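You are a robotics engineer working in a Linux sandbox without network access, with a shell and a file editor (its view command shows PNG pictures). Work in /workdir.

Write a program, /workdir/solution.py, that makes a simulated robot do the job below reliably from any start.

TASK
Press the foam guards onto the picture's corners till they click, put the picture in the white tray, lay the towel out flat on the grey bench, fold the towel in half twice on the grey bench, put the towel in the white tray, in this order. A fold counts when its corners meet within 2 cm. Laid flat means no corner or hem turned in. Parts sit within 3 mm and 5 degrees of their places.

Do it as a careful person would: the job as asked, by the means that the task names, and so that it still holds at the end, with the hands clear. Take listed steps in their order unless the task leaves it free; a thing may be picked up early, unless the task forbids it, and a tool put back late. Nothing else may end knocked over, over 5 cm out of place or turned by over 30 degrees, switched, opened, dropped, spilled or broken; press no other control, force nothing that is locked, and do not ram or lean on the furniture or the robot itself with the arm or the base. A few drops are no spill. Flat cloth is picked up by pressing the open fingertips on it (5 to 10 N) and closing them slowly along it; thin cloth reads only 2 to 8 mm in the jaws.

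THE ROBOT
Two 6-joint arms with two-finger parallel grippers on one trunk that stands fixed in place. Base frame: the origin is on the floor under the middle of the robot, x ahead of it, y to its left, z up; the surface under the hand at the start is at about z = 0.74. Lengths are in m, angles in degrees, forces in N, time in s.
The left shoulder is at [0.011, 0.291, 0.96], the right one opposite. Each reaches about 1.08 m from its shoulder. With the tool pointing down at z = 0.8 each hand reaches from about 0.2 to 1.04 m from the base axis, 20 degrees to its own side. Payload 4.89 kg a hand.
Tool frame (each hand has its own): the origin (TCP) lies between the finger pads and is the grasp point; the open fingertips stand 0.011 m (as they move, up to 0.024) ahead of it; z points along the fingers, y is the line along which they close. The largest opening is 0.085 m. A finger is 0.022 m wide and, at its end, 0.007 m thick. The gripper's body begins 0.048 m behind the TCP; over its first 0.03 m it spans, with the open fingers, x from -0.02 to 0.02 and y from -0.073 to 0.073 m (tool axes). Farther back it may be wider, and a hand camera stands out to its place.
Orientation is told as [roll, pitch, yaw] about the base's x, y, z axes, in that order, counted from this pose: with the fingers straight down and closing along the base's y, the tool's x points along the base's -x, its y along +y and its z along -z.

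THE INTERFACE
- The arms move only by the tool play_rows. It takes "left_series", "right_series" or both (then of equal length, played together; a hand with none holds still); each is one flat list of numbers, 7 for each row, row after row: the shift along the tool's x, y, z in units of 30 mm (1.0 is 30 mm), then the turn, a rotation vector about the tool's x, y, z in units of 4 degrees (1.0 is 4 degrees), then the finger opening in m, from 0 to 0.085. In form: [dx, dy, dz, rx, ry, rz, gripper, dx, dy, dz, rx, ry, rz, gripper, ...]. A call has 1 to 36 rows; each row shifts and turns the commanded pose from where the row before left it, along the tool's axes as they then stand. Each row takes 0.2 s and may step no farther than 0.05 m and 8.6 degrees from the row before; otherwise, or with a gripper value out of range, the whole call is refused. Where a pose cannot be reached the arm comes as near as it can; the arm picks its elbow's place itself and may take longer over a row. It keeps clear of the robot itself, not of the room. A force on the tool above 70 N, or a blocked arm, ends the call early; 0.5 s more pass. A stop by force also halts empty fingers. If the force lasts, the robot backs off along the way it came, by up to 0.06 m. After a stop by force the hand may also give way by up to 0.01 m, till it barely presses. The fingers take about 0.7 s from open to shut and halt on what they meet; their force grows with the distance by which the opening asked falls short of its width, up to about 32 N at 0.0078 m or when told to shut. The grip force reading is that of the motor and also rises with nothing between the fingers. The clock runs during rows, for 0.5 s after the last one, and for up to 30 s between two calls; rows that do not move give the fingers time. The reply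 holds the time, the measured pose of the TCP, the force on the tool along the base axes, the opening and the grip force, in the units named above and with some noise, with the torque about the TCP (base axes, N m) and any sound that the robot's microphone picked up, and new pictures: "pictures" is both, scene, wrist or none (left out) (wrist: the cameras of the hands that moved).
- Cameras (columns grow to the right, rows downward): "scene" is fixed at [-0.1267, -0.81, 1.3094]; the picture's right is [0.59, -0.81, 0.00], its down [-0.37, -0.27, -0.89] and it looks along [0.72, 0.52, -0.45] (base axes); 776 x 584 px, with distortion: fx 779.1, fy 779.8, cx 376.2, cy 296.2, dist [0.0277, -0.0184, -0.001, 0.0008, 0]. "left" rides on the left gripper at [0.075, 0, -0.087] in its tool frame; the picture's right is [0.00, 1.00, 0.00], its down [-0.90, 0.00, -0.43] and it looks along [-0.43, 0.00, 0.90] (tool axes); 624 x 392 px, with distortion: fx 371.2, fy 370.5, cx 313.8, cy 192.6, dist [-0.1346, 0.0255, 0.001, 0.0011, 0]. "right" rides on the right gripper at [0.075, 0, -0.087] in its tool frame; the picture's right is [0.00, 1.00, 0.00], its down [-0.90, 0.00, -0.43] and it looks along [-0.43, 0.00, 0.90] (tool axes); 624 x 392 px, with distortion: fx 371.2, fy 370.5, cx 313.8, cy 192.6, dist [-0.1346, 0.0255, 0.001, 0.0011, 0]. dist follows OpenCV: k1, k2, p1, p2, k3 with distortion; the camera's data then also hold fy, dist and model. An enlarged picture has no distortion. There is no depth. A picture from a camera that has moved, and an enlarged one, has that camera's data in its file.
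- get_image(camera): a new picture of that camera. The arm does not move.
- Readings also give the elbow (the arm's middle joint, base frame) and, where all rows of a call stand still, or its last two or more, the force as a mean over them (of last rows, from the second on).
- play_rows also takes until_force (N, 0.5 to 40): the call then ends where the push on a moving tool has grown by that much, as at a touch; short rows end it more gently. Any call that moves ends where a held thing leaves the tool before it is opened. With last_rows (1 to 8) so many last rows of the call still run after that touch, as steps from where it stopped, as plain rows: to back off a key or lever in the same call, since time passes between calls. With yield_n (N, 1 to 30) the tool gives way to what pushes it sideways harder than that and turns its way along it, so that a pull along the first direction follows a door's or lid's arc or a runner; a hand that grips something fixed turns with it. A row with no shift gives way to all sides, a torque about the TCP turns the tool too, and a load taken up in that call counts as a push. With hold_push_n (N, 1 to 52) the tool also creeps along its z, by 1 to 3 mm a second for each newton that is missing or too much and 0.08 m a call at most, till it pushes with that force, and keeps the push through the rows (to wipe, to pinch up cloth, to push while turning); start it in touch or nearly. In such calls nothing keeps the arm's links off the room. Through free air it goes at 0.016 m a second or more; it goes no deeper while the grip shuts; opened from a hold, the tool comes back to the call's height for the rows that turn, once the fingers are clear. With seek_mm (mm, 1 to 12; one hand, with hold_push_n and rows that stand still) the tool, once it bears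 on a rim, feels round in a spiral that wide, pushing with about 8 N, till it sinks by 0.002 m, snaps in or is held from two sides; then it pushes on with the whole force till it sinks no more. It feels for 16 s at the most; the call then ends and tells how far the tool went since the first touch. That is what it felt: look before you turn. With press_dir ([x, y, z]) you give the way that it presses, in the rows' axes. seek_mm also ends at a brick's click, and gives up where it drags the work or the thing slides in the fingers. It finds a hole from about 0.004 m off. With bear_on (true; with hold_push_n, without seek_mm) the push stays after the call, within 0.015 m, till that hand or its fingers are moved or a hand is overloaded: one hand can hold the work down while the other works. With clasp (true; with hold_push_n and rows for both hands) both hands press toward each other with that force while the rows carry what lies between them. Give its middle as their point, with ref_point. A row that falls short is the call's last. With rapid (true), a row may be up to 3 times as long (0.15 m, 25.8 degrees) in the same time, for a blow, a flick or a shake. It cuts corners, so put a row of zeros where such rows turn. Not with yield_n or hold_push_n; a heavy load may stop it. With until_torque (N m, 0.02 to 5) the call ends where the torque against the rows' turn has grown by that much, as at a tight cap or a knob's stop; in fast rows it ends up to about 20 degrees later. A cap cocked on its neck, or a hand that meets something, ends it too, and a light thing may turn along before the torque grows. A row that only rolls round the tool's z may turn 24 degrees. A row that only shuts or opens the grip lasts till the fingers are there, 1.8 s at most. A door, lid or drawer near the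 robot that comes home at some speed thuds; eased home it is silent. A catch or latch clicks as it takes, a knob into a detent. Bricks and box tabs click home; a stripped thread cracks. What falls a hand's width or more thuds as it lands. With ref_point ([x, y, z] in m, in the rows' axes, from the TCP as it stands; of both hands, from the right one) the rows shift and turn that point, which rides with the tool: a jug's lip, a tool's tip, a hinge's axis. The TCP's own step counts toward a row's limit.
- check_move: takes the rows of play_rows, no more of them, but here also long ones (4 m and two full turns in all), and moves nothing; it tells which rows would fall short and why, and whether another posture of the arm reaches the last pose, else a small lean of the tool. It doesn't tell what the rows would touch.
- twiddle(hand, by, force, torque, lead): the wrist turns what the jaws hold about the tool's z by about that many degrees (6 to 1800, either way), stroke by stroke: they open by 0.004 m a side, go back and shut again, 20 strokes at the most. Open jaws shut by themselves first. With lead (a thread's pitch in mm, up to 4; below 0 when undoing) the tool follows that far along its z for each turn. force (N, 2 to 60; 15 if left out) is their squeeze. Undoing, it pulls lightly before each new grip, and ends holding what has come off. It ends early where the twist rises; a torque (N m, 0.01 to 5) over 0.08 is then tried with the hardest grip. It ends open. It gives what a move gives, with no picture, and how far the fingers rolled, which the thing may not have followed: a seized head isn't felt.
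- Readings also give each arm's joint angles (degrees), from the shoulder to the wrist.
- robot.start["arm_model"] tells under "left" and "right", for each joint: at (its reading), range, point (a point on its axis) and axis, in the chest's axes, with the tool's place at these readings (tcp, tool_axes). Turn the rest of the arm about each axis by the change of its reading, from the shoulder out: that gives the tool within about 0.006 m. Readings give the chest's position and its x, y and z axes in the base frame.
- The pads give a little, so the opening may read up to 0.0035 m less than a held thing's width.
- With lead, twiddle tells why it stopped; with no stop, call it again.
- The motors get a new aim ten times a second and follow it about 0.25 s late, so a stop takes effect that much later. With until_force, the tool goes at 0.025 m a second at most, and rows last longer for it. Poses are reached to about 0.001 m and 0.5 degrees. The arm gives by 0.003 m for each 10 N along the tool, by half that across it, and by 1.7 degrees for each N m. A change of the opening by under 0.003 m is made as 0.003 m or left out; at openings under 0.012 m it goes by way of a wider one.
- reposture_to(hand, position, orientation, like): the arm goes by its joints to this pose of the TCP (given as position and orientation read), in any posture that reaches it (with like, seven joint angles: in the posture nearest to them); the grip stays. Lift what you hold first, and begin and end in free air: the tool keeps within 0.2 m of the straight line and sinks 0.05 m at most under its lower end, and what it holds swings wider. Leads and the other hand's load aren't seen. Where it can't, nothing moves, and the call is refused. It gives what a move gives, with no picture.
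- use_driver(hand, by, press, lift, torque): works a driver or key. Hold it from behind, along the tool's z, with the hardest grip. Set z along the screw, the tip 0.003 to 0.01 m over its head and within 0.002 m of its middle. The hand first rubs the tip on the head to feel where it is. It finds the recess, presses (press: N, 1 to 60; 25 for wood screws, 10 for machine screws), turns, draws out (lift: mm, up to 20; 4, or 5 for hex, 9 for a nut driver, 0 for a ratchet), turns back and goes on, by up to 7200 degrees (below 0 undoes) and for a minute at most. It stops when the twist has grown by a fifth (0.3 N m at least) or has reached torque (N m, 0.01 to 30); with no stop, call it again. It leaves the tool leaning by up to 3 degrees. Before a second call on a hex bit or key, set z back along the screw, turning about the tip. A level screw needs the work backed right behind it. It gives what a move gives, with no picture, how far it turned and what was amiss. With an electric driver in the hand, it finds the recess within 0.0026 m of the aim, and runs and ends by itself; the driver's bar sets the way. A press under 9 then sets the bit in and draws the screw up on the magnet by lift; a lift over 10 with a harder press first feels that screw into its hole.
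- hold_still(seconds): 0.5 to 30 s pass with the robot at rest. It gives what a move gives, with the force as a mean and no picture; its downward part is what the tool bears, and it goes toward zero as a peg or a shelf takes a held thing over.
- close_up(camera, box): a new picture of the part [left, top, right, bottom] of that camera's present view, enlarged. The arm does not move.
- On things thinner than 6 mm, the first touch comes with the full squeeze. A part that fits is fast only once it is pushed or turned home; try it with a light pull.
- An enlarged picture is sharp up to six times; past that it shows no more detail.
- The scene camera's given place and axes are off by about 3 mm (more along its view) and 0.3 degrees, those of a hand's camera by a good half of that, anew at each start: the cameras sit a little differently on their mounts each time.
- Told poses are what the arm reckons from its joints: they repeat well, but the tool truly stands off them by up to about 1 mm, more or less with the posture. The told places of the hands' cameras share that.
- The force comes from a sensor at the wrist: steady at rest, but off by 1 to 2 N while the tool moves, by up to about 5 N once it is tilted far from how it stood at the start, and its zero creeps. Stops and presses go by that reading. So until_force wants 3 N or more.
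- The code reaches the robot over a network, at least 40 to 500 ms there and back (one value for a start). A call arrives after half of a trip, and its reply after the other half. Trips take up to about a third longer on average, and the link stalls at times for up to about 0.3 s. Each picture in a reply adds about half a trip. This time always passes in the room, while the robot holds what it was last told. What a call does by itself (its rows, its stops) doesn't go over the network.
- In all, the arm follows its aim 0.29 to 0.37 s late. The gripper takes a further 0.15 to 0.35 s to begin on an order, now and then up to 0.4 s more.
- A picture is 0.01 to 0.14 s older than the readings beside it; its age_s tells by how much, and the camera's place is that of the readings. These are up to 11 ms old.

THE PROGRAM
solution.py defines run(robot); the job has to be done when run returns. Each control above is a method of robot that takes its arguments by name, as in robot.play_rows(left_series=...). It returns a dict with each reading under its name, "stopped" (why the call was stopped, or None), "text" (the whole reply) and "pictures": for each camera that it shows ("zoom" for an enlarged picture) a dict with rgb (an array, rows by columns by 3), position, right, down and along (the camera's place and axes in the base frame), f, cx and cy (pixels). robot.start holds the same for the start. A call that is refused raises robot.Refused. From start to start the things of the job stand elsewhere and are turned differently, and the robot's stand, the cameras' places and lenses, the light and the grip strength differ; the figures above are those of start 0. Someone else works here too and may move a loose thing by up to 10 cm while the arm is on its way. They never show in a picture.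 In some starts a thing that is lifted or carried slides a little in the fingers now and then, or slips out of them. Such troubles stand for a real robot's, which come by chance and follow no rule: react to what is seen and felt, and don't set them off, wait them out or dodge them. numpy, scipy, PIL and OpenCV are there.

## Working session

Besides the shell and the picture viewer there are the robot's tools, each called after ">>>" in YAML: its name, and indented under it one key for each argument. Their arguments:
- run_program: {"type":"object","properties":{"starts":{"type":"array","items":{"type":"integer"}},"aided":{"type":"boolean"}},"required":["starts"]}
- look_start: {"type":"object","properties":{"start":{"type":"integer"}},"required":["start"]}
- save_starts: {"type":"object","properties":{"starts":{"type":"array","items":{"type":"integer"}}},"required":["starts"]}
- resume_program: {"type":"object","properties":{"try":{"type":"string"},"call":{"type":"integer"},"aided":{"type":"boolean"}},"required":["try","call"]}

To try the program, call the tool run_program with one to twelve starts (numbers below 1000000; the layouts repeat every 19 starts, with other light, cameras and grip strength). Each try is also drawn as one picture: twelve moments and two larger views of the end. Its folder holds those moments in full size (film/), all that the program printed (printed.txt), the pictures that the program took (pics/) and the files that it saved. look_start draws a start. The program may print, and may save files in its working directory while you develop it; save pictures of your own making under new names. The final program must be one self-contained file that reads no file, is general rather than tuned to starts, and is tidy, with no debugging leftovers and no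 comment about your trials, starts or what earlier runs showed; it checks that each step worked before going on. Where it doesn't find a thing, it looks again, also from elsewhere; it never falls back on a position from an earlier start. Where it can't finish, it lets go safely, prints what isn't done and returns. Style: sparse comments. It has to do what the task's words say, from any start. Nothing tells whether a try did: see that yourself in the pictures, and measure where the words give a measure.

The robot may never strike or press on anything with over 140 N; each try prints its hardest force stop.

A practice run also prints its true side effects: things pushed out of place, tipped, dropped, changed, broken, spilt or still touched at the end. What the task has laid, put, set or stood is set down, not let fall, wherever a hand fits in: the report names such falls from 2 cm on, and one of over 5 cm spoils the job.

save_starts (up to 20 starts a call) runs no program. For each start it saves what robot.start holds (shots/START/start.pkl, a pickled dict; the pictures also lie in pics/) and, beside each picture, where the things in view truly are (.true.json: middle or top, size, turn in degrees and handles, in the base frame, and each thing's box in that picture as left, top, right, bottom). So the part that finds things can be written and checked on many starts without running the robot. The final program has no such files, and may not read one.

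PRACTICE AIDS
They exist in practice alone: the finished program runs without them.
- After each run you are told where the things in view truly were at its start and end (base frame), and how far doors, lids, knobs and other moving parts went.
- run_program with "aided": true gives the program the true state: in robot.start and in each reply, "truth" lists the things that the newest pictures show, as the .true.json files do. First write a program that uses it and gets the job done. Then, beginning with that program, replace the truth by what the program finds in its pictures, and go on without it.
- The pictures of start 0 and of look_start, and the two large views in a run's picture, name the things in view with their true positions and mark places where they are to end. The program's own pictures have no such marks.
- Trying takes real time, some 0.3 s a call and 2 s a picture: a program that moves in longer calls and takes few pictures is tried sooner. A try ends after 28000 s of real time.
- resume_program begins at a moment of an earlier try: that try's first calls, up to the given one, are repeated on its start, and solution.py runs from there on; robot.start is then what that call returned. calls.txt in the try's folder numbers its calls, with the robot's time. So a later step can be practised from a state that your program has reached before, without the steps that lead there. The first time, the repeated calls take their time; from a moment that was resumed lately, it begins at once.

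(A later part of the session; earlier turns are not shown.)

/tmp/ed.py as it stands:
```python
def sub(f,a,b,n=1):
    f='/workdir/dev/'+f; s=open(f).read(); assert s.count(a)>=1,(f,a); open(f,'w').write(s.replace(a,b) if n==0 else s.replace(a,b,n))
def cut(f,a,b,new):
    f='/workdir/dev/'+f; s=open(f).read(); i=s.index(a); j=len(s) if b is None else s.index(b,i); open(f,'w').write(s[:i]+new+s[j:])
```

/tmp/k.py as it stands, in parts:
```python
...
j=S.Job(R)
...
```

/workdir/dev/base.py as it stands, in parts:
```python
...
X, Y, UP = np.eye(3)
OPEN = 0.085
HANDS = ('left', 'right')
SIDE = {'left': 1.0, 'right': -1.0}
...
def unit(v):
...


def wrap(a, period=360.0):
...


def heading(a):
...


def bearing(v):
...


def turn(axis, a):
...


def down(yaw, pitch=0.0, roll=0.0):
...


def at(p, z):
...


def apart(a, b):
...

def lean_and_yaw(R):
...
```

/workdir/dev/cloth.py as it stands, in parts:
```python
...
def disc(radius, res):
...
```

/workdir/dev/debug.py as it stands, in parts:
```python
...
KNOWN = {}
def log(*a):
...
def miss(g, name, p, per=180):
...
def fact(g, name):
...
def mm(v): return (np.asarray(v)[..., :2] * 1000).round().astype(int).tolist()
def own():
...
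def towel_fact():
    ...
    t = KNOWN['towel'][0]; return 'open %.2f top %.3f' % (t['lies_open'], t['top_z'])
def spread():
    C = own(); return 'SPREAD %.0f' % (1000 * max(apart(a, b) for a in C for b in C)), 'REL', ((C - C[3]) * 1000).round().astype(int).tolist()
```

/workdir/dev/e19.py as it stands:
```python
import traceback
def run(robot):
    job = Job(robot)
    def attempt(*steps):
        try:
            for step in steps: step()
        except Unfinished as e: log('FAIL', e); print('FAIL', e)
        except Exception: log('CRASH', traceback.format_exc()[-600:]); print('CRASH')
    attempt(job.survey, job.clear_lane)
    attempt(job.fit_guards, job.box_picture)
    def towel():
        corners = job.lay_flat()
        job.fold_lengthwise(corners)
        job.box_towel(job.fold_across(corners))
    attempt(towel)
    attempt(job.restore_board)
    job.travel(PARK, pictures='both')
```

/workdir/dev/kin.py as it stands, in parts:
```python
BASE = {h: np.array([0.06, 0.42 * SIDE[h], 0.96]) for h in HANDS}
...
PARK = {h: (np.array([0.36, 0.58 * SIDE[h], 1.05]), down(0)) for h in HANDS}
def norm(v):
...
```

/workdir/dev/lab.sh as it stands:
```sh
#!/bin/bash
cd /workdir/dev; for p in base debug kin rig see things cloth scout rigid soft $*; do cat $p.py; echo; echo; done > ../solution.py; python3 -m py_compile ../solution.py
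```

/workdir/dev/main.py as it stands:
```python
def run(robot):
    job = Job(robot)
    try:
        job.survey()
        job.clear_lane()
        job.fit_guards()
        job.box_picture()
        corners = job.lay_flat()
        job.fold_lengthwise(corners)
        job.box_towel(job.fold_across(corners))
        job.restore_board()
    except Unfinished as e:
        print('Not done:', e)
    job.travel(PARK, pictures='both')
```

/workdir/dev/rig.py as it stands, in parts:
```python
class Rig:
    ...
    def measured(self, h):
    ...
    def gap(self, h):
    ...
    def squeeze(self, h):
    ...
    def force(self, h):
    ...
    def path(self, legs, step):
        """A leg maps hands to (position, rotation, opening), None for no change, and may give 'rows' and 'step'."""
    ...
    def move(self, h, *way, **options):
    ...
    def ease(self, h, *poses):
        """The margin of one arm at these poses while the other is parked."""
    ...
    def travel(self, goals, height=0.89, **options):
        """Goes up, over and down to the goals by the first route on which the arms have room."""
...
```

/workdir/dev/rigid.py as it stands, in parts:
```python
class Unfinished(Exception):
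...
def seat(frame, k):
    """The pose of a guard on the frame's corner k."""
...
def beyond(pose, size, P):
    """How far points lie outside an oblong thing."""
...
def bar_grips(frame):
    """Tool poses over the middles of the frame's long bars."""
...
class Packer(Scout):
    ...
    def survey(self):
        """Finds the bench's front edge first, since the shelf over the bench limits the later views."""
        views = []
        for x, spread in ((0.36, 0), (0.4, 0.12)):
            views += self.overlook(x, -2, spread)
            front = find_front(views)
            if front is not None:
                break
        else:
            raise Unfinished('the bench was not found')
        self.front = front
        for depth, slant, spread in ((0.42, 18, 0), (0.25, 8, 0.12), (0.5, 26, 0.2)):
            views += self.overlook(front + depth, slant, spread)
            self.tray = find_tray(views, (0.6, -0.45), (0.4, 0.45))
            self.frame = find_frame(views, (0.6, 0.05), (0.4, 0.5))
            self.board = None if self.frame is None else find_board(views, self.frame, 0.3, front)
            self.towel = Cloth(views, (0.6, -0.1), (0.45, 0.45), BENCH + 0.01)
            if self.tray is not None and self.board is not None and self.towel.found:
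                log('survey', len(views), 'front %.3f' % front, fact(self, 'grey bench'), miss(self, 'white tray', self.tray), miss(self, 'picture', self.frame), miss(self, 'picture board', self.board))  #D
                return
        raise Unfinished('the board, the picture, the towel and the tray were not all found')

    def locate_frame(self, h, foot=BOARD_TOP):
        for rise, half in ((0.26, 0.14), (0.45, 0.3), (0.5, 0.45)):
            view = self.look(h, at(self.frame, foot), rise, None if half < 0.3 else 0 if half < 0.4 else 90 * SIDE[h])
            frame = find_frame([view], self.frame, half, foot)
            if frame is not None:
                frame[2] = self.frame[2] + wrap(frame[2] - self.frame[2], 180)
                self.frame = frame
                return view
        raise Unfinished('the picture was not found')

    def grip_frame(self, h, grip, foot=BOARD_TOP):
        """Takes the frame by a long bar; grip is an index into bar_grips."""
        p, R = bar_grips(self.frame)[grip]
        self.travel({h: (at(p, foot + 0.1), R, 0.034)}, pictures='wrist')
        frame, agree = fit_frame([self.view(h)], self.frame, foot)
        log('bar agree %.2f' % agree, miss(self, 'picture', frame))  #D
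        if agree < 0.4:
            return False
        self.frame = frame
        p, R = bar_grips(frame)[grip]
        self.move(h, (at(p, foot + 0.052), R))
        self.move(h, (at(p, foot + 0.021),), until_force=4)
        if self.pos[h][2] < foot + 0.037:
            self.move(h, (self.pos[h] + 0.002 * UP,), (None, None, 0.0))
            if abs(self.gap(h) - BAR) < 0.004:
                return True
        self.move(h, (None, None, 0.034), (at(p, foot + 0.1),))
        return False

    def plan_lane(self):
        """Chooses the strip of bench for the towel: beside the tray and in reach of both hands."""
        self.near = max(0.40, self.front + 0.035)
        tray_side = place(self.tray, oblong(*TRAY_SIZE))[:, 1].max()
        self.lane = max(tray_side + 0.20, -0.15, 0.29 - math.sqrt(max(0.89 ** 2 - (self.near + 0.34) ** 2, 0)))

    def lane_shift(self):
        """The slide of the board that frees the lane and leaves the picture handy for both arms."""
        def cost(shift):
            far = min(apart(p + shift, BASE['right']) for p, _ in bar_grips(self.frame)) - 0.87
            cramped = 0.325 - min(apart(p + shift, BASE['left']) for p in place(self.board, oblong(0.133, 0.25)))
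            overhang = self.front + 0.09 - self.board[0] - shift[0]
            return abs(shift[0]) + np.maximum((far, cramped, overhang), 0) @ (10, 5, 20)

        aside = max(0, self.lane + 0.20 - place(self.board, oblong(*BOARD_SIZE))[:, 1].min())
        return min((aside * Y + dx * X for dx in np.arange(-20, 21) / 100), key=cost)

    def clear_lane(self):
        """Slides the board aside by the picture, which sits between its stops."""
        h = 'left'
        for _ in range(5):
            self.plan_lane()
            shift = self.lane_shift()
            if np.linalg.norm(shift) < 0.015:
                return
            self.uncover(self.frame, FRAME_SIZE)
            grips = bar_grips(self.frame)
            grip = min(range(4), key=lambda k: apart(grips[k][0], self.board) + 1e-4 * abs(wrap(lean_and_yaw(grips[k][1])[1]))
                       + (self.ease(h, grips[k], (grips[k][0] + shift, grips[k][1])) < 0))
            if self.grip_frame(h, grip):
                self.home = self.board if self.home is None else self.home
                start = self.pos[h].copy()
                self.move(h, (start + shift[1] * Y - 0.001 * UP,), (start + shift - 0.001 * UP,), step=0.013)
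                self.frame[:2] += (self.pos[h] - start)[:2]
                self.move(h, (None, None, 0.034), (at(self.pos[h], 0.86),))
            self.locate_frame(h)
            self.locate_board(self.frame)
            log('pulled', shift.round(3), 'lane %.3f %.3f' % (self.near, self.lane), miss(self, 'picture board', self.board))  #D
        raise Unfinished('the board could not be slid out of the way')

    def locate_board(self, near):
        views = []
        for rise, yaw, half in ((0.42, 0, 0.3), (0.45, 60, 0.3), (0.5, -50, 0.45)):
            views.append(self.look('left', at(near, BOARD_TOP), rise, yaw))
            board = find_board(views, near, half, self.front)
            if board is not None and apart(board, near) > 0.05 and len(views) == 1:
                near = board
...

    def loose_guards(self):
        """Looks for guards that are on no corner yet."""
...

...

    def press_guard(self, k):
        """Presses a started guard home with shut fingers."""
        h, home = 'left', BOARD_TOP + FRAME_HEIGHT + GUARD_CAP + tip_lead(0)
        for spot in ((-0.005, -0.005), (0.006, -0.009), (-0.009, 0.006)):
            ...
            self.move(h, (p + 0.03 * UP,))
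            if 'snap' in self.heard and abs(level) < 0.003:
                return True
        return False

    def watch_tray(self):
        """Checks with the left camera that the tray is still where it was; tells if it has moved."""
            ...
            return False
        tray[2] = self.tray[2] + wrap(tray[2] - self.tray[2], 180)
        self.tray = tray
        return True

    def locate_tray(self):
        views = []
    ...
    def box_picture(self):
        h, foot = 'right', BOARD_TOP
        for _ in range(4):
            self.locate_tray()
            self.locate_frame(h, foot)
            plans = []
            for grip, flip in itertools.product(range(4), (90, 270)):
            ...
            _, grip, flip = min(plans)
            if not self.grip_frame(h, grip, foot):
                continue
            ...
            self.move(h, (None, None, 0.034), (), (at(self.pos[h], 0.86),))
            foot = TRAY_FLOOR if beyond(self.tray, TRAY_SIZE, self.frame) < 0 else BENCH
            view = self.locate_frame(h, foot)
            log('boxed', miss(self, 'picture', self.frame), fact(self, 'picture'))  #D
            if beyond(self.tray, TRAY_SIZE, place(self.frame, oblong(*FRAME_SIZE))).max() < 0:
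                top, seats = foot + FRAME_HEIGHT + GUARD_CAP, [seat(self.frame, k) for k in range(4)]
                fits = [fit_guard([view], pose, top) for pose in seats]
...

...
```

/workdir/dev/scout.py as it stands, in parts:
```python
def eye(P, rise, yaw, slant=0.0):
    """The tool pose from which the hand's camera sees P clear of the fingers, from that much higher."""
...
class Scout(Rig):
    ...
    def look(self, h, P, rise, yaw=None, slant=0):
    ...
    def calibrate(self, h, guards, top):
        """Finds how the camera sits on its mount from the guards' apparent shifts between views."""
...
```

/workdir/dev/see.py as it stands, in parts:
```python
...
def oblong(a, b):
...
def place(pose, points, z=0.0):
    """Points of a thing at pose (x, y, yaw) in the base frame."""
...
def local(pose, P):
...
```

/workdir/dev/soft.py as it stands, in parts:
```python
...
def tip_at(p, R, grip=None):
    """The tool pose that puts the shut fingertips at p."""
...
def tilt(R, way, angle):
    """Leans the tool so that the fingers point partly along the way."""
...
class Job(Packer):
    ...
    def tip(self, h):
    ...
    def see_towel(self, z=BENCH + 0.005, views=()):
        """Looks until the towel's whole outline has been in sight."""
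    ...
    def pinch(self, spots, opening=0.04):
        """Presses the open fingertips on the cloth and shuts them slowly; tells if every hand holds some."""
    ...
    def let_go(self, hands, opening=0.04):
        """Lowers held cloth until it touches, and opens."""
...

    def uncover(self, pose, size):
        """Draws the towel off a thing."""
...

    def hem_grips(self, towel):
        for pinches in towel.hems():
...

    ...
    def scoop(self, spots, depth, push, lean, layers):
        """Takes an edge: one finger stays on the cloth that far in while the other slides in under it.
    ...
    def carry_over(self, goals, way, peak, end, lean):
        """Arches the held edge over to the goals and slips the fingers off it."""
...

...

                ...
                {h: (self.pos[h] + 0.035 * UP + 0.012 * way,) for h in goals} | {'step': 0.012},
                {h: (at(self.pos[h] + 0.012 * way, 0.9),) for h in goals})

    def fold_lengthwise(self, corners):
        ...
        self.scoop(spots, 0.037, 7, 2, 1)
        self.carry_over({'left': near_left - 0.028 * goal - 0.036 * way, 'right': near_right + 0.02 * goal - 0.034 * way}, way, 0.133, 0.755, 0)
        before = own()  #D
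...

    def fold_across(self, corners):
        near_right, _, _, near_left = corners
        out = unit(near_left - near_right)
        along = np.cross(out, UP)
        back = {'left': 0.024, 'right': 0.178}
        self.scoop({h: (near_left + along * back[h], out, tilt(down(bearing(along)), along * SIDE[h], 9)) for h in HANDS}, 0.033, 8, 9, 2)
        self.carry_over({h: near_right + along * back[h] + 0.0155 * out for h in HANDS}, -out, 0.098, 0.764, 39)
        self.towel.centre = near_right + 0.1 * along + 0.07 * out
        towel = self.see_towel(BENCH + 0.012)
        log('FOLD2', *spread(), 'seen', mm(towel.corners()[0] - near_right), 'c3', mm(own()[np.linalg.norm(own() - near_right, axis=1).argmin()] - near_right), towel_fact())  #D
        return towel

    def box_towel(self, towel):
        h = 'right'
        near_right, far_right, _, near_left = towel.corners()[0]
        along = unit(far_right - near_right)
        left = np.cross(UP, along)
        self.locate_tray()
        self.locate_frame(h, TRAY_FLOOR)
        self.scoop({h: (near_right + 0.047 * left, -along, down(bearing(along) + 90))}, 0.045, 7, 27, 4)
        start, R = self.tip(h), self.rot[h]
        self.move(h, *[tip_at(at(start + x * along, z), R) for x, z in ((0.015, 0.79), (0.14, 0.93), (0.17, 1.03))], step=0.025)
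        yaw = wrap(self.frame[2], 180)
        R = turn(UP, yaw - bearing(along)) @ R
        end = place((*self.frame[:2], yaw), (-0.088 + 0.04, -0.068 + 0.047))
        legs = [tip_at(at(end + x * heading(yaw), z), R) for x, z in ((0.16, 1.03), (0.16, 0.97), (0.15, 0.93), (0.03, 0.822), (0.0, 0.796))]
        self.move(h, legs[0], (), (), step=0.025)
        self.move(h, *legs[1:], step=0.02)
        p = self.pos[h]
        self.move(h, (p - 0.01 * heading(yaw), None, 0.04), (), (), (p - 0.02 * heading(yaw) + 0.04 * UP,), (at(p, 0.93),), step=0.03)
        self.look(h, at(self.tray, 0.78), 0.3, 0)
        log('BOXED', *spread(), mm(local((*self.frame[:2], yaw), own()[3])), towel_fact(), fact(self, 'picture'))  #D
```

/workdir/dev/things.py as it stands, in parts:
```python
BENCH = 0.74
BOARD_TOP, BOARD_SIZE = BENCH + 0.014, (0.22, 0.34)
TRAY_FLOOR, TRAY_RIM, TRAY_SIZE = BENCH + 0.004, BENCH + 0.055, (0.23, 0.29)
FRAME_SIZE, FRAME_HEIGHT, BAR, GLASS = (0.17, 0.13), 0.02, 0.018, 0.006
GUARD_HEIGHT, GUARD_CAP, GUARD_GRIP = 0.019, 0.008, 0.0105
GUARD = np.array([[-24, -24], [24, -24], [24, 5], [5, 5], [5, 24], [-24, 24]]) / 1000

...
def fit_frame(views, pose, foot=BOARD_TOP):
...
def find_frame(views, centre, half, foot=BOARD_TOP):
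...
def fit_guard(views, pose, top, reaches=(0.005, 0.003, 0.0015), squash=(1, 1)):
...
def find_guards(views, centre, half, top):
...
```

```bash
cd /workdir && python3 - <<'E'
exec(open('/tmp/ed.py').read())
cut('rigid.py',"    def locate_frame(self","    def grip_frame",'''    def ground(self, p):
        """The height of what lies under p."""
        if beyond(self.tray, TRAY_SIZE, p) < 0:
            return TRAY_FLOOR
        return BOARD_TOP if beyond(self.board, BOARD_SIZE, p) < 0 else BENCH

    def locate_frame(self, h, aside=0.0):
        """Looks at the picture from above, or from that far toward the board's middle."""
        foot, yaw = self.ground(self.frame), lean_and_yaw(self.rot[h])[1]
        spot = at(self.frame, foot) + aside * unit(at(self.board - self.frame, 0))
        for rise, half, yaw in ((0.3, 0.14, yaw + wrap(self.frame[2] - yaw, 180)), (0.45, 0.3, 0), (0.5, 0.45, 90 * SIDE[h])):
            view = self.look(h, spot, rise, yaw)
            frame = find_frame([view], self.frame, half, foot)
            if frame is not None:
                frame[2] = self.frame[2] + wrap(frame[2] - self.frame[2], 180)
                shifted, self.frame = apart(frame, self.frame) > 0.025, frame
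                if shifted and foot == TRAY_FLOOR:
                    self.locate_tray()
                elif shifted:
                    self.locate_board(self.board)
                return self.locate_frame(h, aside) if shifted or self.ground(frame) != foot else view
        raise Unfinished('the picture was not found')

''')
sub('rigid.py','''    def grip_frame(self, h, grip, foot=BOARD_TOP):
        """Takes the frame by a long bar; grip is an index into bar_grips."""
        p, R = bar_grips(self.frame)[grip]
''','''    def grip_frame(self, h, grip):
        """Takes the frame by a long bar; grip is an index into bar_grips."""
        (p, R), foot = bar_grips(self.frame)[grip], self.ground(self.frame)
''')
cut('rigid.py',"    def plan_lane(self","    def locate_board",'''    def plan_lane(self):
        """Chooses the strip of bench for the towel: beside the tray and in reach of both hands."""
        self.near = max(0.40, self.front + 0.035)
        tray_side = place(self.tray, oblong(*TRAY_SIZE))[:, 1].max()
        self.lane = max(tray_side + 0.228, -0.15, 0.29 - math.sqrt(max(0.89 ** 2 - (self.near + 0.34) ** 2, 0)))

    def board_shift(self, clearing):
        """The slide of the board that brings the guards' work, or else the picture, in easy reach, and may free the lane."""
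        def cost(shift):
            work = [apart(p + shift, BASE['left']) for p in place(self.board, oblong(0.133, 0.25))]
            far = min(apart(p + shift, BASE['right']) for p, _ in bar_grips(self.frame)) if clearing else max(work)
            overhang = self.front + 0.09 - self.board[0] - shift[0]
            return abs(shift[0]) + np.maximum((far - 0.87, (0.325 - min(work)) * (not clearing), overhang), 0) @ (10, 5, 20)

        self.plan_lane()
        aside = max(0, self.lane + 0.20 - place(self.board, oblong(*BOARD_SIZE))[:, 1].min()) * clearing
        return min((aside * Y + dx * X for dx in np.arange(-20, 21) / 100), key=cost)

    def slide_board(self, clearing):
        """Slides the board by the picture, which sits between its stops."""
        h = 'left'
        for _ in range(5):
            shift = self.board_shift(clearing)
            if np.linalg.norm(shift) < 0.015 or self.ground(self.frame) != BOARD_TOP:
                return
            grips = bar_grips(self.frame)
            grip = min(range(4), key=lambda k: apart(grips[k][0], self.board) + 1e-4 * abs(wrap(lean_and_yaw(grips[k][1])[1]))
                       - 20 * min(self.ease(h, grips[k], (grips[k][0] + shift, grips[k][1])), 0))
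            if self.grip_frame(h, grip):
                self.home = self.board if self.home is None else self.home
                start = self.pos[h].copy()
                self.move(h, (start + shift[1] * Y - 0.001 * UP,), (start + shift - 0.001 * UP,), step=0.013)
                moved = at(self.pos[h] - start, 0)
                self.frame, self.board = self.frame + moved, self.board + moved
                self.move(h, (None, None, 0.034), (at(self.pos[h], 0.86),))
            self.locate_board(self.board)
            self.locate_frame(h)
            log('pulled', shift.round(3), 'lane %.3f %.3f' % (self.near, self.lane), miss(self, 'picture board', self.board), miss(self, 'picture', self.frame))  #D
        raise Unfinished('the board could not be slid out of the way')

''')
cut('rigid.py',"    def loose_guards(self","    def press_guard",'''    def loose_guards(self, view):
        """Looks for guards that are on no corner yet; gives each with the height of its top and the view that shows it."""
        spot = at(2 * self.board - self.frame, BOARD_TOP)
        for rise, yaw in ((0, 0), (0.3, None), (0.4, 0), (0.4, 90), (0.5, -60)):
            if rise:
                view = self.look('left', spot if yaw is None else at(self.board, BOARD_TOP), rise, yaw)
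            for top in GUARD_TOPS[:3 if rise else 1]:
                guards = [(guard, top, view) for guard in find_guards([view], spot, 0.14 + rise / 2, top)
                          if all(apart(guard, seat(self.frame, k)) > 0.025 for k in self.clicked)]
                if guards:
                    return guards
        raise Unfinished('no loose guard was found')

    def fit_guards(self):
        """Each guard goes on the corner that matches its place among the four."""
        h = 'left'
        self.uncover()
        self.slide_board(clearing=False)
        guards = self.loose_guards(self.locate_frame(h, 0.04))
        self.calibrate(h, [guard for guard, _, _ in guards], guards[0][1])
        for _ in range(10):
            guards, plans = self.loose_guards(self.locate_frame(h, 0.04)), []
            log('frame', miss(self, 'picture', self.frame), 'loose', len(guards))  #D
            for n, side in itertools.product(range(len(guards)), (0, 1)):
                strays = {k: apart(guards[n][0], self.stock(k)) for k in {0, 1, 2, 3} - self.clicked}
                corners = sorted(strays, key=strays.get)
                way = self.path([{h: self.guard_grip(pose, side)} for pose in (guards[n][0], seat(self.frame, corners[0]))], 0.03)[h]
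                plans.append((len(way) - 2000 * min(self.ease(h, *way[1:]), 0) + 100 * (strays[corners[0]] > 0.025), n, side, corners))
            _, n, side, corners = min(plans)
            k = self.set_guard(corners, side) if self.take_guard(*guards[n], side) else None
            if k is not None and self.press_guard(k):
                self.clicked.add(k)
            if len(self.clicked) == 4:
                return
        raise Unfinished('not all guards clicked on')

    def stock(self, k):
        """The place on the board's free half that matches corner k."""
        return 2 * self.board - self.frame + 0.8 * (seat(self.frame, k) - self.frame)

    @staticmethod
    def guard_grip(pose, side, z=0.8):
        """The tool pose across a guard's full width, with the camera on its inner side."""
        return place(pose, np.roll((-0.007, 0), side), z), down(pose[2] + 180 + 90 * side)

    def take_guard(self, guard, top, overview, side):
        h, sight = 'left', at(guard, top) - overview.c
        self.travel({h: (*self.guard_grip(guard, side, max(top, GUARD_TOPS[0]) + 0.065), 0.062)}, height=0.84, pictures='wrist')
        view, fits = self.view(h), []
        for z in GUARD_TOPS:
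            guess = at(overview.c + sight * (z - overview.c[2]) / sight[2], guard[2])
            pose, agree = fit_guard([view], guess, z, (0.007, 0.005, 0.003, 0.0015))
            fits.append((agree - 40 * apart(pose, guess), z, pose))
        agree, top, guard = max(fits, key=lambda fit: fit[0])
        log('guard', [round(f[0], 2) for f in fits], miss(self, 'corner guard', guard, 360))  #D
        if agree < 0.4:
            return False
        p, R = self.guard_grip(guard, side, top + GUARD_GRIP)
        self.move(h, (p + 0.017 * UP, R))
        self.move(h, (p,), until_force=5)
        if not self.cut:
            self.move(h, (None, None, 0.0))
            log(' grip', self.gap(h), self.last[h + '_finger_force'], self.force(h), inhand(self, side))  #D
            if self.gap(h) > 0.02 and self.squeeze(h) > 8:
                return True
        self.move(h, (None, None, 0.062), (p + 0.06 * UP,))
        return False

    def see_held(self, side):
        """The held guard's pose, how far the TCP stands over its top, and how well the picture agrees.
        The camera sees it at a slant, so a shift along the line of sight is put down to its height in the jaws."""
        h = 'left'
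        view, (p, R), over = self.view(h), self.measured(h), GUARD_GRIP
        held = at(p + 0.007 * R[:, 0], lean_and_yaw(R)[1] - 180 - 90 * side)
        squash = np.roll((1, min(self.gap(h) / 0.048, 1)), side)
        for _ in range(3):
            pose, agree = fit_guard([view], held, p[2] - over, squash=squash)
            over += np.clip(at(pose - held, 0) @ R[:, 0] / 0.65, -0.005, 0.005)
        return pose, over, agree

    def set_guard(self, corners, side):
        """Carries the held guard low to the first of the corners that takes it and starts it on; gives that corner."""
        h, foot = 'left', self.ground(self.frame)
        level = foot + FRAME_HEIGHT + GUARD_HEIGHT
        for k in corners:
            p, R = self.guard_grip(seat(self.frame, k), side, level + GUARD_GRIP + 0.004)
            self.move(h, (at(self.pos[h], 0.822),), (at(p, 0.822), R), (p,), (), (), (), step=0.03, pictures='wrist')
            for attempt in range(4):
                if self.gap(h) < 0.02:
                    self.move(h, (at(self.pos[h], 0.86), None, OPEN))
                    return None
                squashed = self.gap(h) < 0.045
                held, over, agree = self.see_held(side)
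                frame, fits = fit_frame([self.view(h)], self.frame, foot)
                log(' over', k, self.gap(h), 'agree %.2f %.2f' % (agree, fits), 'over %.1f' % (1000 * (over - GUARD_GRIP)), inhand(self, side), miss(self, 'corner guard', held, 360), 'seat', seatmiss(self.frame, k), seatmiss(frame, k))  #D
                if agree < 0.4 or fits < 0.3 or apart(frame, self.frame) > 0.008 or squashed and attempt:
                    break
                goal, rest = seat(frame if attempt > 1 else self.frame, k), level + over
                spin = turn(UP, wrap(goal[2] - held[2]))
                p, R = at(goal, rest + 0.003) + spin @ at(self.pos[h] - held, 0), spin @ self.rot[h]
                self.move(h, (p, R), (), pictures='wrist' if squashed else 'none')
                if squashed:
                    continue
                self.heard = ''
                self.move(h, (at(p, rest - 0.0085),), step=0.003, until_force=6)
                log(' in %.1f' % (1000 * (rest - self.pos[h][2])), self.force(h), truemiss(k, self.frame))  #D
                if self.pos[h][2] > rest - 0.007:
                    self.move(h, (), (), (), hold_push_n=15, seek_mm=4)
                    log(' seek %.1f' % (1000 * (rest - self.measured(h)[0][2])), self.force(h), truemiss(k, self.frame))  #D
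                if self.measured(h)[0][2] < rest - 0.005:
                    self.move(h, (None, None, 0.06), (at(self.pos[h], rest + 0.03),))
                    return k
                self.move(h, (p,), (), pictures='wrist')
            if not squashed:
                break
        p, R = self.guard_grip(at(self.stock(k), seat(self.frame, k)[2]), side, 0.822)
        self.move(h, (at(self.pos[h], 0.822),), (p, R), step=0.03)
        self.move(h, (at(p, self.ground(p) + GUARD_HEIGHT + GUARD_GRIP - 0.004),), until_force=4)
        self.move(h, (None, None, 0.062), (at(p, 0.86),))
        return None

''')
sub('rigid.py',"h, home = 'left', BOARD_TOP + FRAME_HEIGHT","h, home = 'left', self.ground(self.frame) + FRAME_HEIGHT")
sub('rigid.py',"""            if 'snap' in self.heard and abs(level) < 0.003:
                return True
""","""            if 'snap' in self.heard and abs(level) < 0.003:
                return True
            if level > 0.0075:
                break
""")
sub('rigid.py',"""        h, foot = 'right', BOARD_TOP
        for _ in range(4):
            self.locate_tray()
            self.locate_frame(h, foot)
""","""        h = 'right'
        for _ in range(4):
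            self.locate_tray()
            self.locate_frame(h)
            foot = self.ground(self.frame)
""")
sub('rigid.py',"self.grip_frame(h, grip, foot)","self.grip_frame(h, grip)")
sub('rigid.py',"""            foot = TRAY_FLOOR if beyond(self.tray, TRAY_SIZE, self.frame) < 0 else BENCH
            view = self.locate_frame(h, foot)
""","""            view = self.locate_frame(h)
""")
sub('rigid.py',"top, seats = foot + FRAME_HEIGHT","top, seats = TRAY_FLOOR + FRAME_HEIGHT")
sub('things.py',"GUARD = np.array","GUARD_TOPS = np.array([BOARD_TOP, BENCH, BOARD_TOP + FRAME_HEIGHT]) + GUARD_HEIGHT\nGUARD = np.array")
open('dev/debug.py','a').write('''def nearguard(p):
    return min(KNOWN['corner guard'], key=lambda t: apart(t['centre'], p)) if 'corner guard' in KNOWN else None
def inhand(g, side):
    p, R = g.measured('left'); t = nearguard(p)
    if t is None: return '-'
    return 'inhand %s' % ((((np.array(t['centre']) - p) @ R) - (0.007, 0, GUARD_GRIP + 0.0095)) * 1000).round().astype(int).tolist()
def trueseat(frame, k):
    t = KNOWN['picture'][0]; return seat(np.array([*t['centre'][:2], frame[2] + wrap(t['yaw'] - frame[2], 180)]), k)
def seatmiss(frame, k):
    return mm(seat(frame, k) - trueseat(frame, k)) if 'picture' in KNOWN else '-'
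def truemiss(k, frame):
    if 'picture' not in KNOWN: return '-'
    s = trueseat(frame, k); t = nearguard(s); return 'true', mm(np.array(t['centre']) - s), round(1000 * (t['centre'][2] - 0.773))
''')
cut('soft.py',"    def uncover(self","    def hem_grips",'''    def uncover(self):
        """Draws the towel off the board if it reaches the picture or the guards."""
        for _ in range(3):
            cloth = self.towel.chart.P[cv2.erode(self.towel.mask, disc(0.008, self.towel.chart.res)) > 0]
            inside = -beyond(self.board, BOARD_SIZE, cloth)
            over, free = cloth[inside > -0.008], cloth[inside < -0.045]
            if np.sum(inside > 0.004) < 20 or not len(free):
                return
            spot = free[np.argmin(np.linalg.norm(free - over.mean(0), axis=1))]
            way = unit(at(spot - over.mean(0), 0))
            log('uncover', len(over), spot.round(3), way.round(2), mm(own()))  #D
            if self.pinch({'left': (spot, down(wrap(bearing(way), 180)))}):
                reach = np.max((spot - over) @ way) - 0.02
                self.move('left', tip_at(at(spot + 0.3 * reach * way, 0.84), self.rot['left']), tip_at(at(spot + reach * way, 0.82), self.rot['left']), step=0.02)
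            self.let_go(['left'])
            self.see_towel(BENCH + 0.01)
            log('uncovered', mm(own()), towel_fact())  #D

''')
sub('rigid.py',"""                log('survey', len(views)""","""                self.plan_lane()
                log('survey', len(views)""")
sub('soft.py',"self.locate_frame(h, TRAY_FLOOR)","self.locate_frame(h)")
E
grep -n "locate_frame\|clear_lane" dev/{rigid,soft,main}.py | cut -c1-120
```

```text
dev/rigid.py:57:    def locate_frame(self, h, aside=0.0):
dev/rigid.py:71:                return self.locate_frame(h, aside) if shifted or self.ground(frame) != foot else view
dev/rigid.py:129:            self.locate_frame(h)
dev/rigid.py:164:        guards = self.loose_guards(self.locate_frame(h, 0.04))
dev/rigid.py:167:            guards, plans = self.loose_guards(self.locate_frame(h, 0.04)), []
dev/rigid.py:310:            self.locate_frame(h)
dev/rigid.py:336:            view = self.locate_frame(h)
dev/soft.py:191:        self.locate_frame(h)
dev/main.py:5:        job.clear_lane()
```

```bash
cd /workdir && sed -i 's/0\.822)/0.819)/g' dev/rigid.py && python3 - <<'E'
exec(open('/tmp/ed.py').read())
sub('soft.py',"{h: (at(self.pos[h] + 0.012 * way, 0.9),) for h in goals})","{h: (at(self.pos[h] + 0.012 * way, 0.9), R[h]) for h in goals})")
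sub('soft.py',"{'left': near_left - 0.028 * goal - 0.036 * way, 'right': near_right + 0.02 * goal - 0.034 * way}","{'left': near_left - 0.02 * goal - 0.034 * way, 'right': near_right + 0.028 * goal - 0.036 * way}")
cut('soft.py',"    def fold_across",None,'''    def fold_across(self, corners):
        near_right, _, _, near_left = corners
        way = unit(near_left - near_right)
        along = np.cross(way, UP)
        back = {'left': 0.178, 'right': 0.024}
        self.scoop({h: (near_right + along * back[h], -way, tilt(down(bearing(along)), -along * SIDE[h], 9)) for h in HANDS}, 0.033, 8, 9, 2)
        self.carry_over({h: near_left + along * back[h] - 0.0155 * way for h in HANDS}, way, 0.098, 0.764, 39)
        self.towel.centre = near_left + 0.1 * along - 0.07 * way
        towel = self.see_towel(BENCH + 0.012)
        log('FOLD2', *spread(), 'seen', mm(towel.corners()[0] - near_left), 'c2', mm(own()[np.linalg.norm(own() - near_left, axis=1).argmin()] - near_left), towel_fact())  #D
        return towel

    def laying(self, R, along):
        """The fingertips' way down onto the picture for a towel held by its near edge, and the way in which it will lie."""
        plans = []
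        for yaw in self.frame[2] + np.array([0, 180]):
            end, held = place((*self.frame[:2], yaw), (-0.052, 0.021)), turn(UP, yaw - bearing(along)) @ R
            way = [tip_at(at(end + x * heading(yaw), z), held) for x, z in ((0.16, 1.03), (0.16, 0.97), (0.15, 0.93), (0.03, 0.822), (0, 0.796))]
            plans.append((min(self.ease('right', *way), 0.01) - 1e-5 * abs(wrap(yaw)), way, heading(yaw)))
        return max(plans, key=lambda plan: plan[0])[1:]

    def box_towel(self, towel):
        h = 'right'
        _, _, far_left, near_left = towel.corners()[0]
        along = unit(far_left - near_left)
        self.locate_tray()
        self.locate_frame(h)
        grips = [down(bearing(along) + flip) for flip in (90, -90)]
        R = max(grips, key=lambda R: self.ease(h, *self.laying(tilt(R, along, 27), along)[0], (near_left, tilt(R, along, 27))))
        self.scoop({h: (near_left + 0.047 * np.cross(along, UP), -along, R)}, 0.045, 7, 27, 4)
        start, R = self.tip(h), self.rot[h]
        self.move(h, *[tip_at(at(start + x * along, z), R) for x, z in ((0.015, 0.79), (0.14, 0.93), (0.17, 1.03))], step=0.025)
        log('lifted', *spread())  #D
        way, lie = self.laying(R, along)
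        self.move(h, way[0], (), (), step=0.025)
        if self.watch_tray():
            way, lie = self.laying(R, along)
        self.move(h, *way, step=0.02)
        p = self.pos[h]
        self.move(h, (p - 0.01 * lie, None, 0.04), (), (), (p - 0.02 * lie + 0.04 * UP,), (at(p, 0.93),), step=0.03)
        self.look(h, at(self.tray, 0.78), 0.3, 0)
        log('BOXED', round(bearing(lie)), *spread(bearing(lie)), mm(local((*self.frame[:2], bearing(lie)), own()[2])), towel_fact(), fact(self, 'picture'))  #D
''')
sub('rigid.py',"""        tray[2] = self.tray[2] + wrap(tray[2] - self.tray[2], 180)
        self.tray = tray
""","""        tray[2] = self.tray[2] + wrap(tray[2] - self.tray[2], 180)
        if self.ground(self.frame) == TRAY_FLOOR:
            self.frame = at(place(tray, local(self.tray, self.frame)), self.frame[2] + tray[2] - self.tray[2])
        self.tray = tray
""")
cut('debug.py',"def spread():","def nearguard","""def spread(yaw=0):
    C = own(); k = np.argsort(C[:, 2]); return 'SPREAD %.0f' % (1000 * max(apart(a, b) for a in C for b in C)), 'REL', (((C[[1, 0, 3]] - C[2]) @ turn(UP, yaw)) * 1000).round().astype(int).tolist()
""")
sub('e19.py',"""    attempt(job.survey, job.clear_lane)
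    attempt(job.fit_guards, job.box_picture)
    def towel():
""","""    def towel():
""")
sub('e19.py',"    attempt(towel)","    attempt(job.survey, job.fit_guards, lambda: job.slide_board(True), job.box_picture, towel)")
sub('main.py',"        job.clear_lane()\n        job.fit_guards()\n","        job.fit_guards()\n        job.slide_board(clearing=True)\n")
E
dev/lab.sh e19; cat > /tmp/k2.py <<'E'
exec(open('/tmp/k.py').read().split("if __name__")[0])
j.gap=lambda h:0.005
j.see_towel=lambda *a,**k:None
S.log=lambda *a:None
import types
for f,lane,tray in((0.22,-0.15,(0.384,-0.571,-85)),(0.22,-0.09,(0.389,-0.459,-99)),(0.27,-0.015,(0.473,-0.414,-62)),(0.42,-0.05,(0.612,-0.447,-73)),(0.32,-0.15,(0.516,-0.661,-94))):
    j.front=f; j.near=n=max(0.4,f+0.035); j.lane=lane; print('==',f,lane)
    C=np.array([[n,lane-.147,.745],[n+.414,lane-.147,.745],[n+.414,lane+.147,.745],[n,lane+.147,.745]])
    for h in S.HANDS: j.pos[h],j.rot[h]=np.array([n+0.1,lane+0.14*S.SIDE[h],1.0]),S.down(-90*S.SIDE[h])
    j.towel=types.SimpleNamespace(corners=lambda:(C,0)); j.see_towel=lambda *a,**k:j.towel
    j.fold_across(C)
    j.pos['left'],j.rot['left']=S.PARK['left']; j.pos['right'],j.rot['right']=S.eye(np.array([*tray[:2],.75]),.3,0)[:2]
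    j.tray=np.array(tray,float); j.frame=j.tray+(0,0,90); j.board=np.array([.5,.3,0])
    j.locate_tray=j.locate_frame=j.look=lambda *a:None
    def wt():
        j.travel({'left': S.eye(S.at(j.tray, S.TRAY_RIM), 0.4, -90, 45)})
    j.watch_tray=wt
    print(' box'); j.box_towel(j.towel)
E
python3 /tmp/k2.py
```

```text
== 0.22 -0.15
16 l sp -0.030 roll 58 own 0.287 head 0.084 | r sp 0.376 roll 91 own 0.104 head 0.115 | gap 0.037
3 l sp -0.019 roll 46 own 0.299 head 0.218 | r sp 0.588 roll 6 own 0.090 head 0.241 | gap 0.047
17 l sp -0.012 roll 46 own 0.287 head 0.277 | r sp 0.600 roll 6 own 0.090 head 0.278 | gap 0.047
19 l sp 0.003 roll 45 own 0.283 head 0.155 | r sp 0.302 roll 48 own 0.095 head 0.233 | gap 0.047
13 l sp 0.177 roll 29 own 0.282 head 0.116 | r sp 0.286 roll 49 own 0.240 head 0.220 | gap 0.047
 box
18 r sp 0.392 roll 54 own 0.154 head 0.114
3 r sp 0.486 roll 54 own 0.185 head 0.305
21 r sp 0.478 roll 55 own 0.185 head 0.312
16 r sp 0.286 roll 66 own 0.194 head 0.103
29 r sp 0.286 roll 66 own 0.203 head 0.103
21 l sp 0.143 roll 51 own 0.202 head 0.190
20 r sp 0.391 roll 56 own 0.185 head 0.165
9 r sp 0.349 roll 57 own 0.243 head 0.134
== 0.22 -0.09
16 l sp 0.017 roll 63 own 0.284 head 0.084 | r sp 0.360 roll 83 own 0.122 head 0.115 | gap 0.037
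3 l sp 0.028 roll 43 own 0.287 head 0.199 | r sp 0.567 roll 5 own 0.110 head 0.241 | gap 0.047
17 l sp 0.036 roll 43 own 0.287 head 0.207 | r sp 0.574 roll 8 own 0.110 head 0.278 | gap 0.047
19 l sp 0.050 roll 42 own 0.275 head 0.160 | r sp 0.248 roll 52 own 0.117 head 0.227 | gap 0.045
13 l sp 0.212 roll 25 own 0.275 head 0.125 | r sp 0.232 roll 52 own 0.263 head 0.212 | gap 0.044
 box
18 r sp 0.405 roll 48 own 0.183 head 0.113
3 r sp 0.433 roll 48 own 0.220 head 0.290
21 r sp 0.427 roll 50 own 0.220 head 0.312
16 r sp 0.249 roll 61 own 0.227 head 0.103
31 r sp 0.249 roll 68 own 0.153 head 0.103
18 l sp 0.219 roll 52 own 0.204 head 0.208
20 r sp 0.402 roll 75 own 0.138 head 0.166
9 r sp 0.360 roll 76 own 0.236 head 0.134
== 0.27 -0.015
16 l sp 0.072 roll 71 own 0.274 head 0.106 | r sp 0.331 roll 74 own 0.153 head 0.165 | gap 0.037
3 l sp 0.085 roll 39 own 0.287 head 0.191 | r sp 0.530 roll 17 own 0.144 head 0.283 | gap 0.047
17 l sp 0.093 roll 39 own 0.287 head 0.197 | r sp 0.530 roll 19 own 0.144 head 0.292 | gap 0.047
19 l sp 0.106 roll 38 own 0.266 head 0.163 | r sp 0.179 roll 56 own 0.153 head 0.244 | gap 0.044
13 l sp 0.251 roll 19 own 0.265 head 0.151 | r sp 0.163 roll 56 own 0.283 head 0.235 | gap 0.044
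 box
18 r sp 0.332 roll 42 own 0.223 head 0.113
3 r sp 0.366 roll 42 own 0.258 head 0.322
21 r sp 0.360 roll 44 own 0.258 head 0.342
16 r sp 0.199 roll 55 own 0.263 head 0.138
27 r sp 0.199 roll 55 own 0.252 head 0.137
17 l sp 0.202 roll 54 own 0.221 head 0.177
20 r sp 0.333 roll 58 own 0.233 head 0.147
9 r sp 0.295 roll 59 own 0.269 head 0.131
== 0.42 -0.05
16 l sp 0.010 roll 69 own 0.286 head 0.154 | r sp 0.304 roll 79 own 0.175 head 0.260 | gap 0.037
3 l sp 0.022 roll 39 own 0.287 head 0.220 | r sp 0.500 roll 10 own 0.167 head 0.367 | gap 0.047
17 l sp 0.030 roll 39 own 0.287 head 0.255 | r sp 0.502 roll 13 own 0.167 head 0.374 | gap 0.047
19 l sp 0.043 roll 38 own 0.285 head 0.188 | r sp 0.185 roll 50 own 0.174 head 0.340 | gap 0.043
13 l sp 0.188 roll 20 own 0.284 head 0.151 | r sp 0.170 roll 51 own 0.284 head 0.338 | gap 0.043
 box
18 r sp 0.205 roll 49 own 0.247 head 0.113
3 r sp 0.369 roll 49 own 0.257 head 0.399
21 r sp 0.361 roll 51 own 0.257 head 0.412
16 r sp 0.188 roll 60 own 0.262 head 0.207
22 r sp 0.188 roll 120 own 0.275 head 0.176
19 l sp 0.097 roll 58 own 0.227 head 0.188
20 r sp 0.315 roll 133 own 0.140 head 0.176
9 r sp 0.510 roll 135 own 0.131 head 0.315
== 0.32 -0.15
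16 l sp -0.030 roll 58 own 0.287 head 0.130 | r sp 0.376 roll 91 own 0.104 head 0.215 | gap 0.037
3 l sp -0.019 roll 46 own 0.299 head 0.218 | r sp 0.588 roll 6 own 0.090 head 0.329 | gap 0.047
17 l sp -0.012 roll 46 own 0.287 head 0.277 | r sp 0.600 roll 6 own 0.090 head 0.333 | gap 0.047
19 l sp 0.003 roll 45 own 0.283 head 0.182 | r sp 0.302 roll 48 own 0.095 head 0.302 | gap 0.047
13 l sp 0.177 roll 29 own 0.282 head 0.151 | r sp 0.286 roll 49 own 0.240 head 0.300 | gap 0.047
 box
18 r sp 0.252 roll 126 own 0.167 head 0.113
3 r sp 0.486 roll 126 own 0.185 head 0.374
21 r sp 0.478 roll 126 own 0.185 head 0.377
16 r sp 0.286 roll 125 own 0.194 head 0.176
27 r sp 0.286 roll 114 own 0.241 head 0.168
23 l sp 0.015 roll 51 own 0.221 head 0.167
20 r sp 0.347 roll 55 own 0.111 head 0.168
9 r sp 0.538 roll 39 own 0.103 head 0.308
```

```bash
cd /workdir && python3 - <<'E'
exec(open('/tmp/ed.py').read())
sub('rigid.py',"max(tray_side + 0.228, -0.15, 0.29 - math.sqrt(max(0.89 ** 2 - (self.near + 0.34) ** 2, 0)))","max(tray_side + 0.228, 0.595 - math.sqrt(max(0.885 ** 2 - (self.near + 0.155) ** 2, 0)))")
E
dev/lab.sh e19
```

```text
(no output)
```

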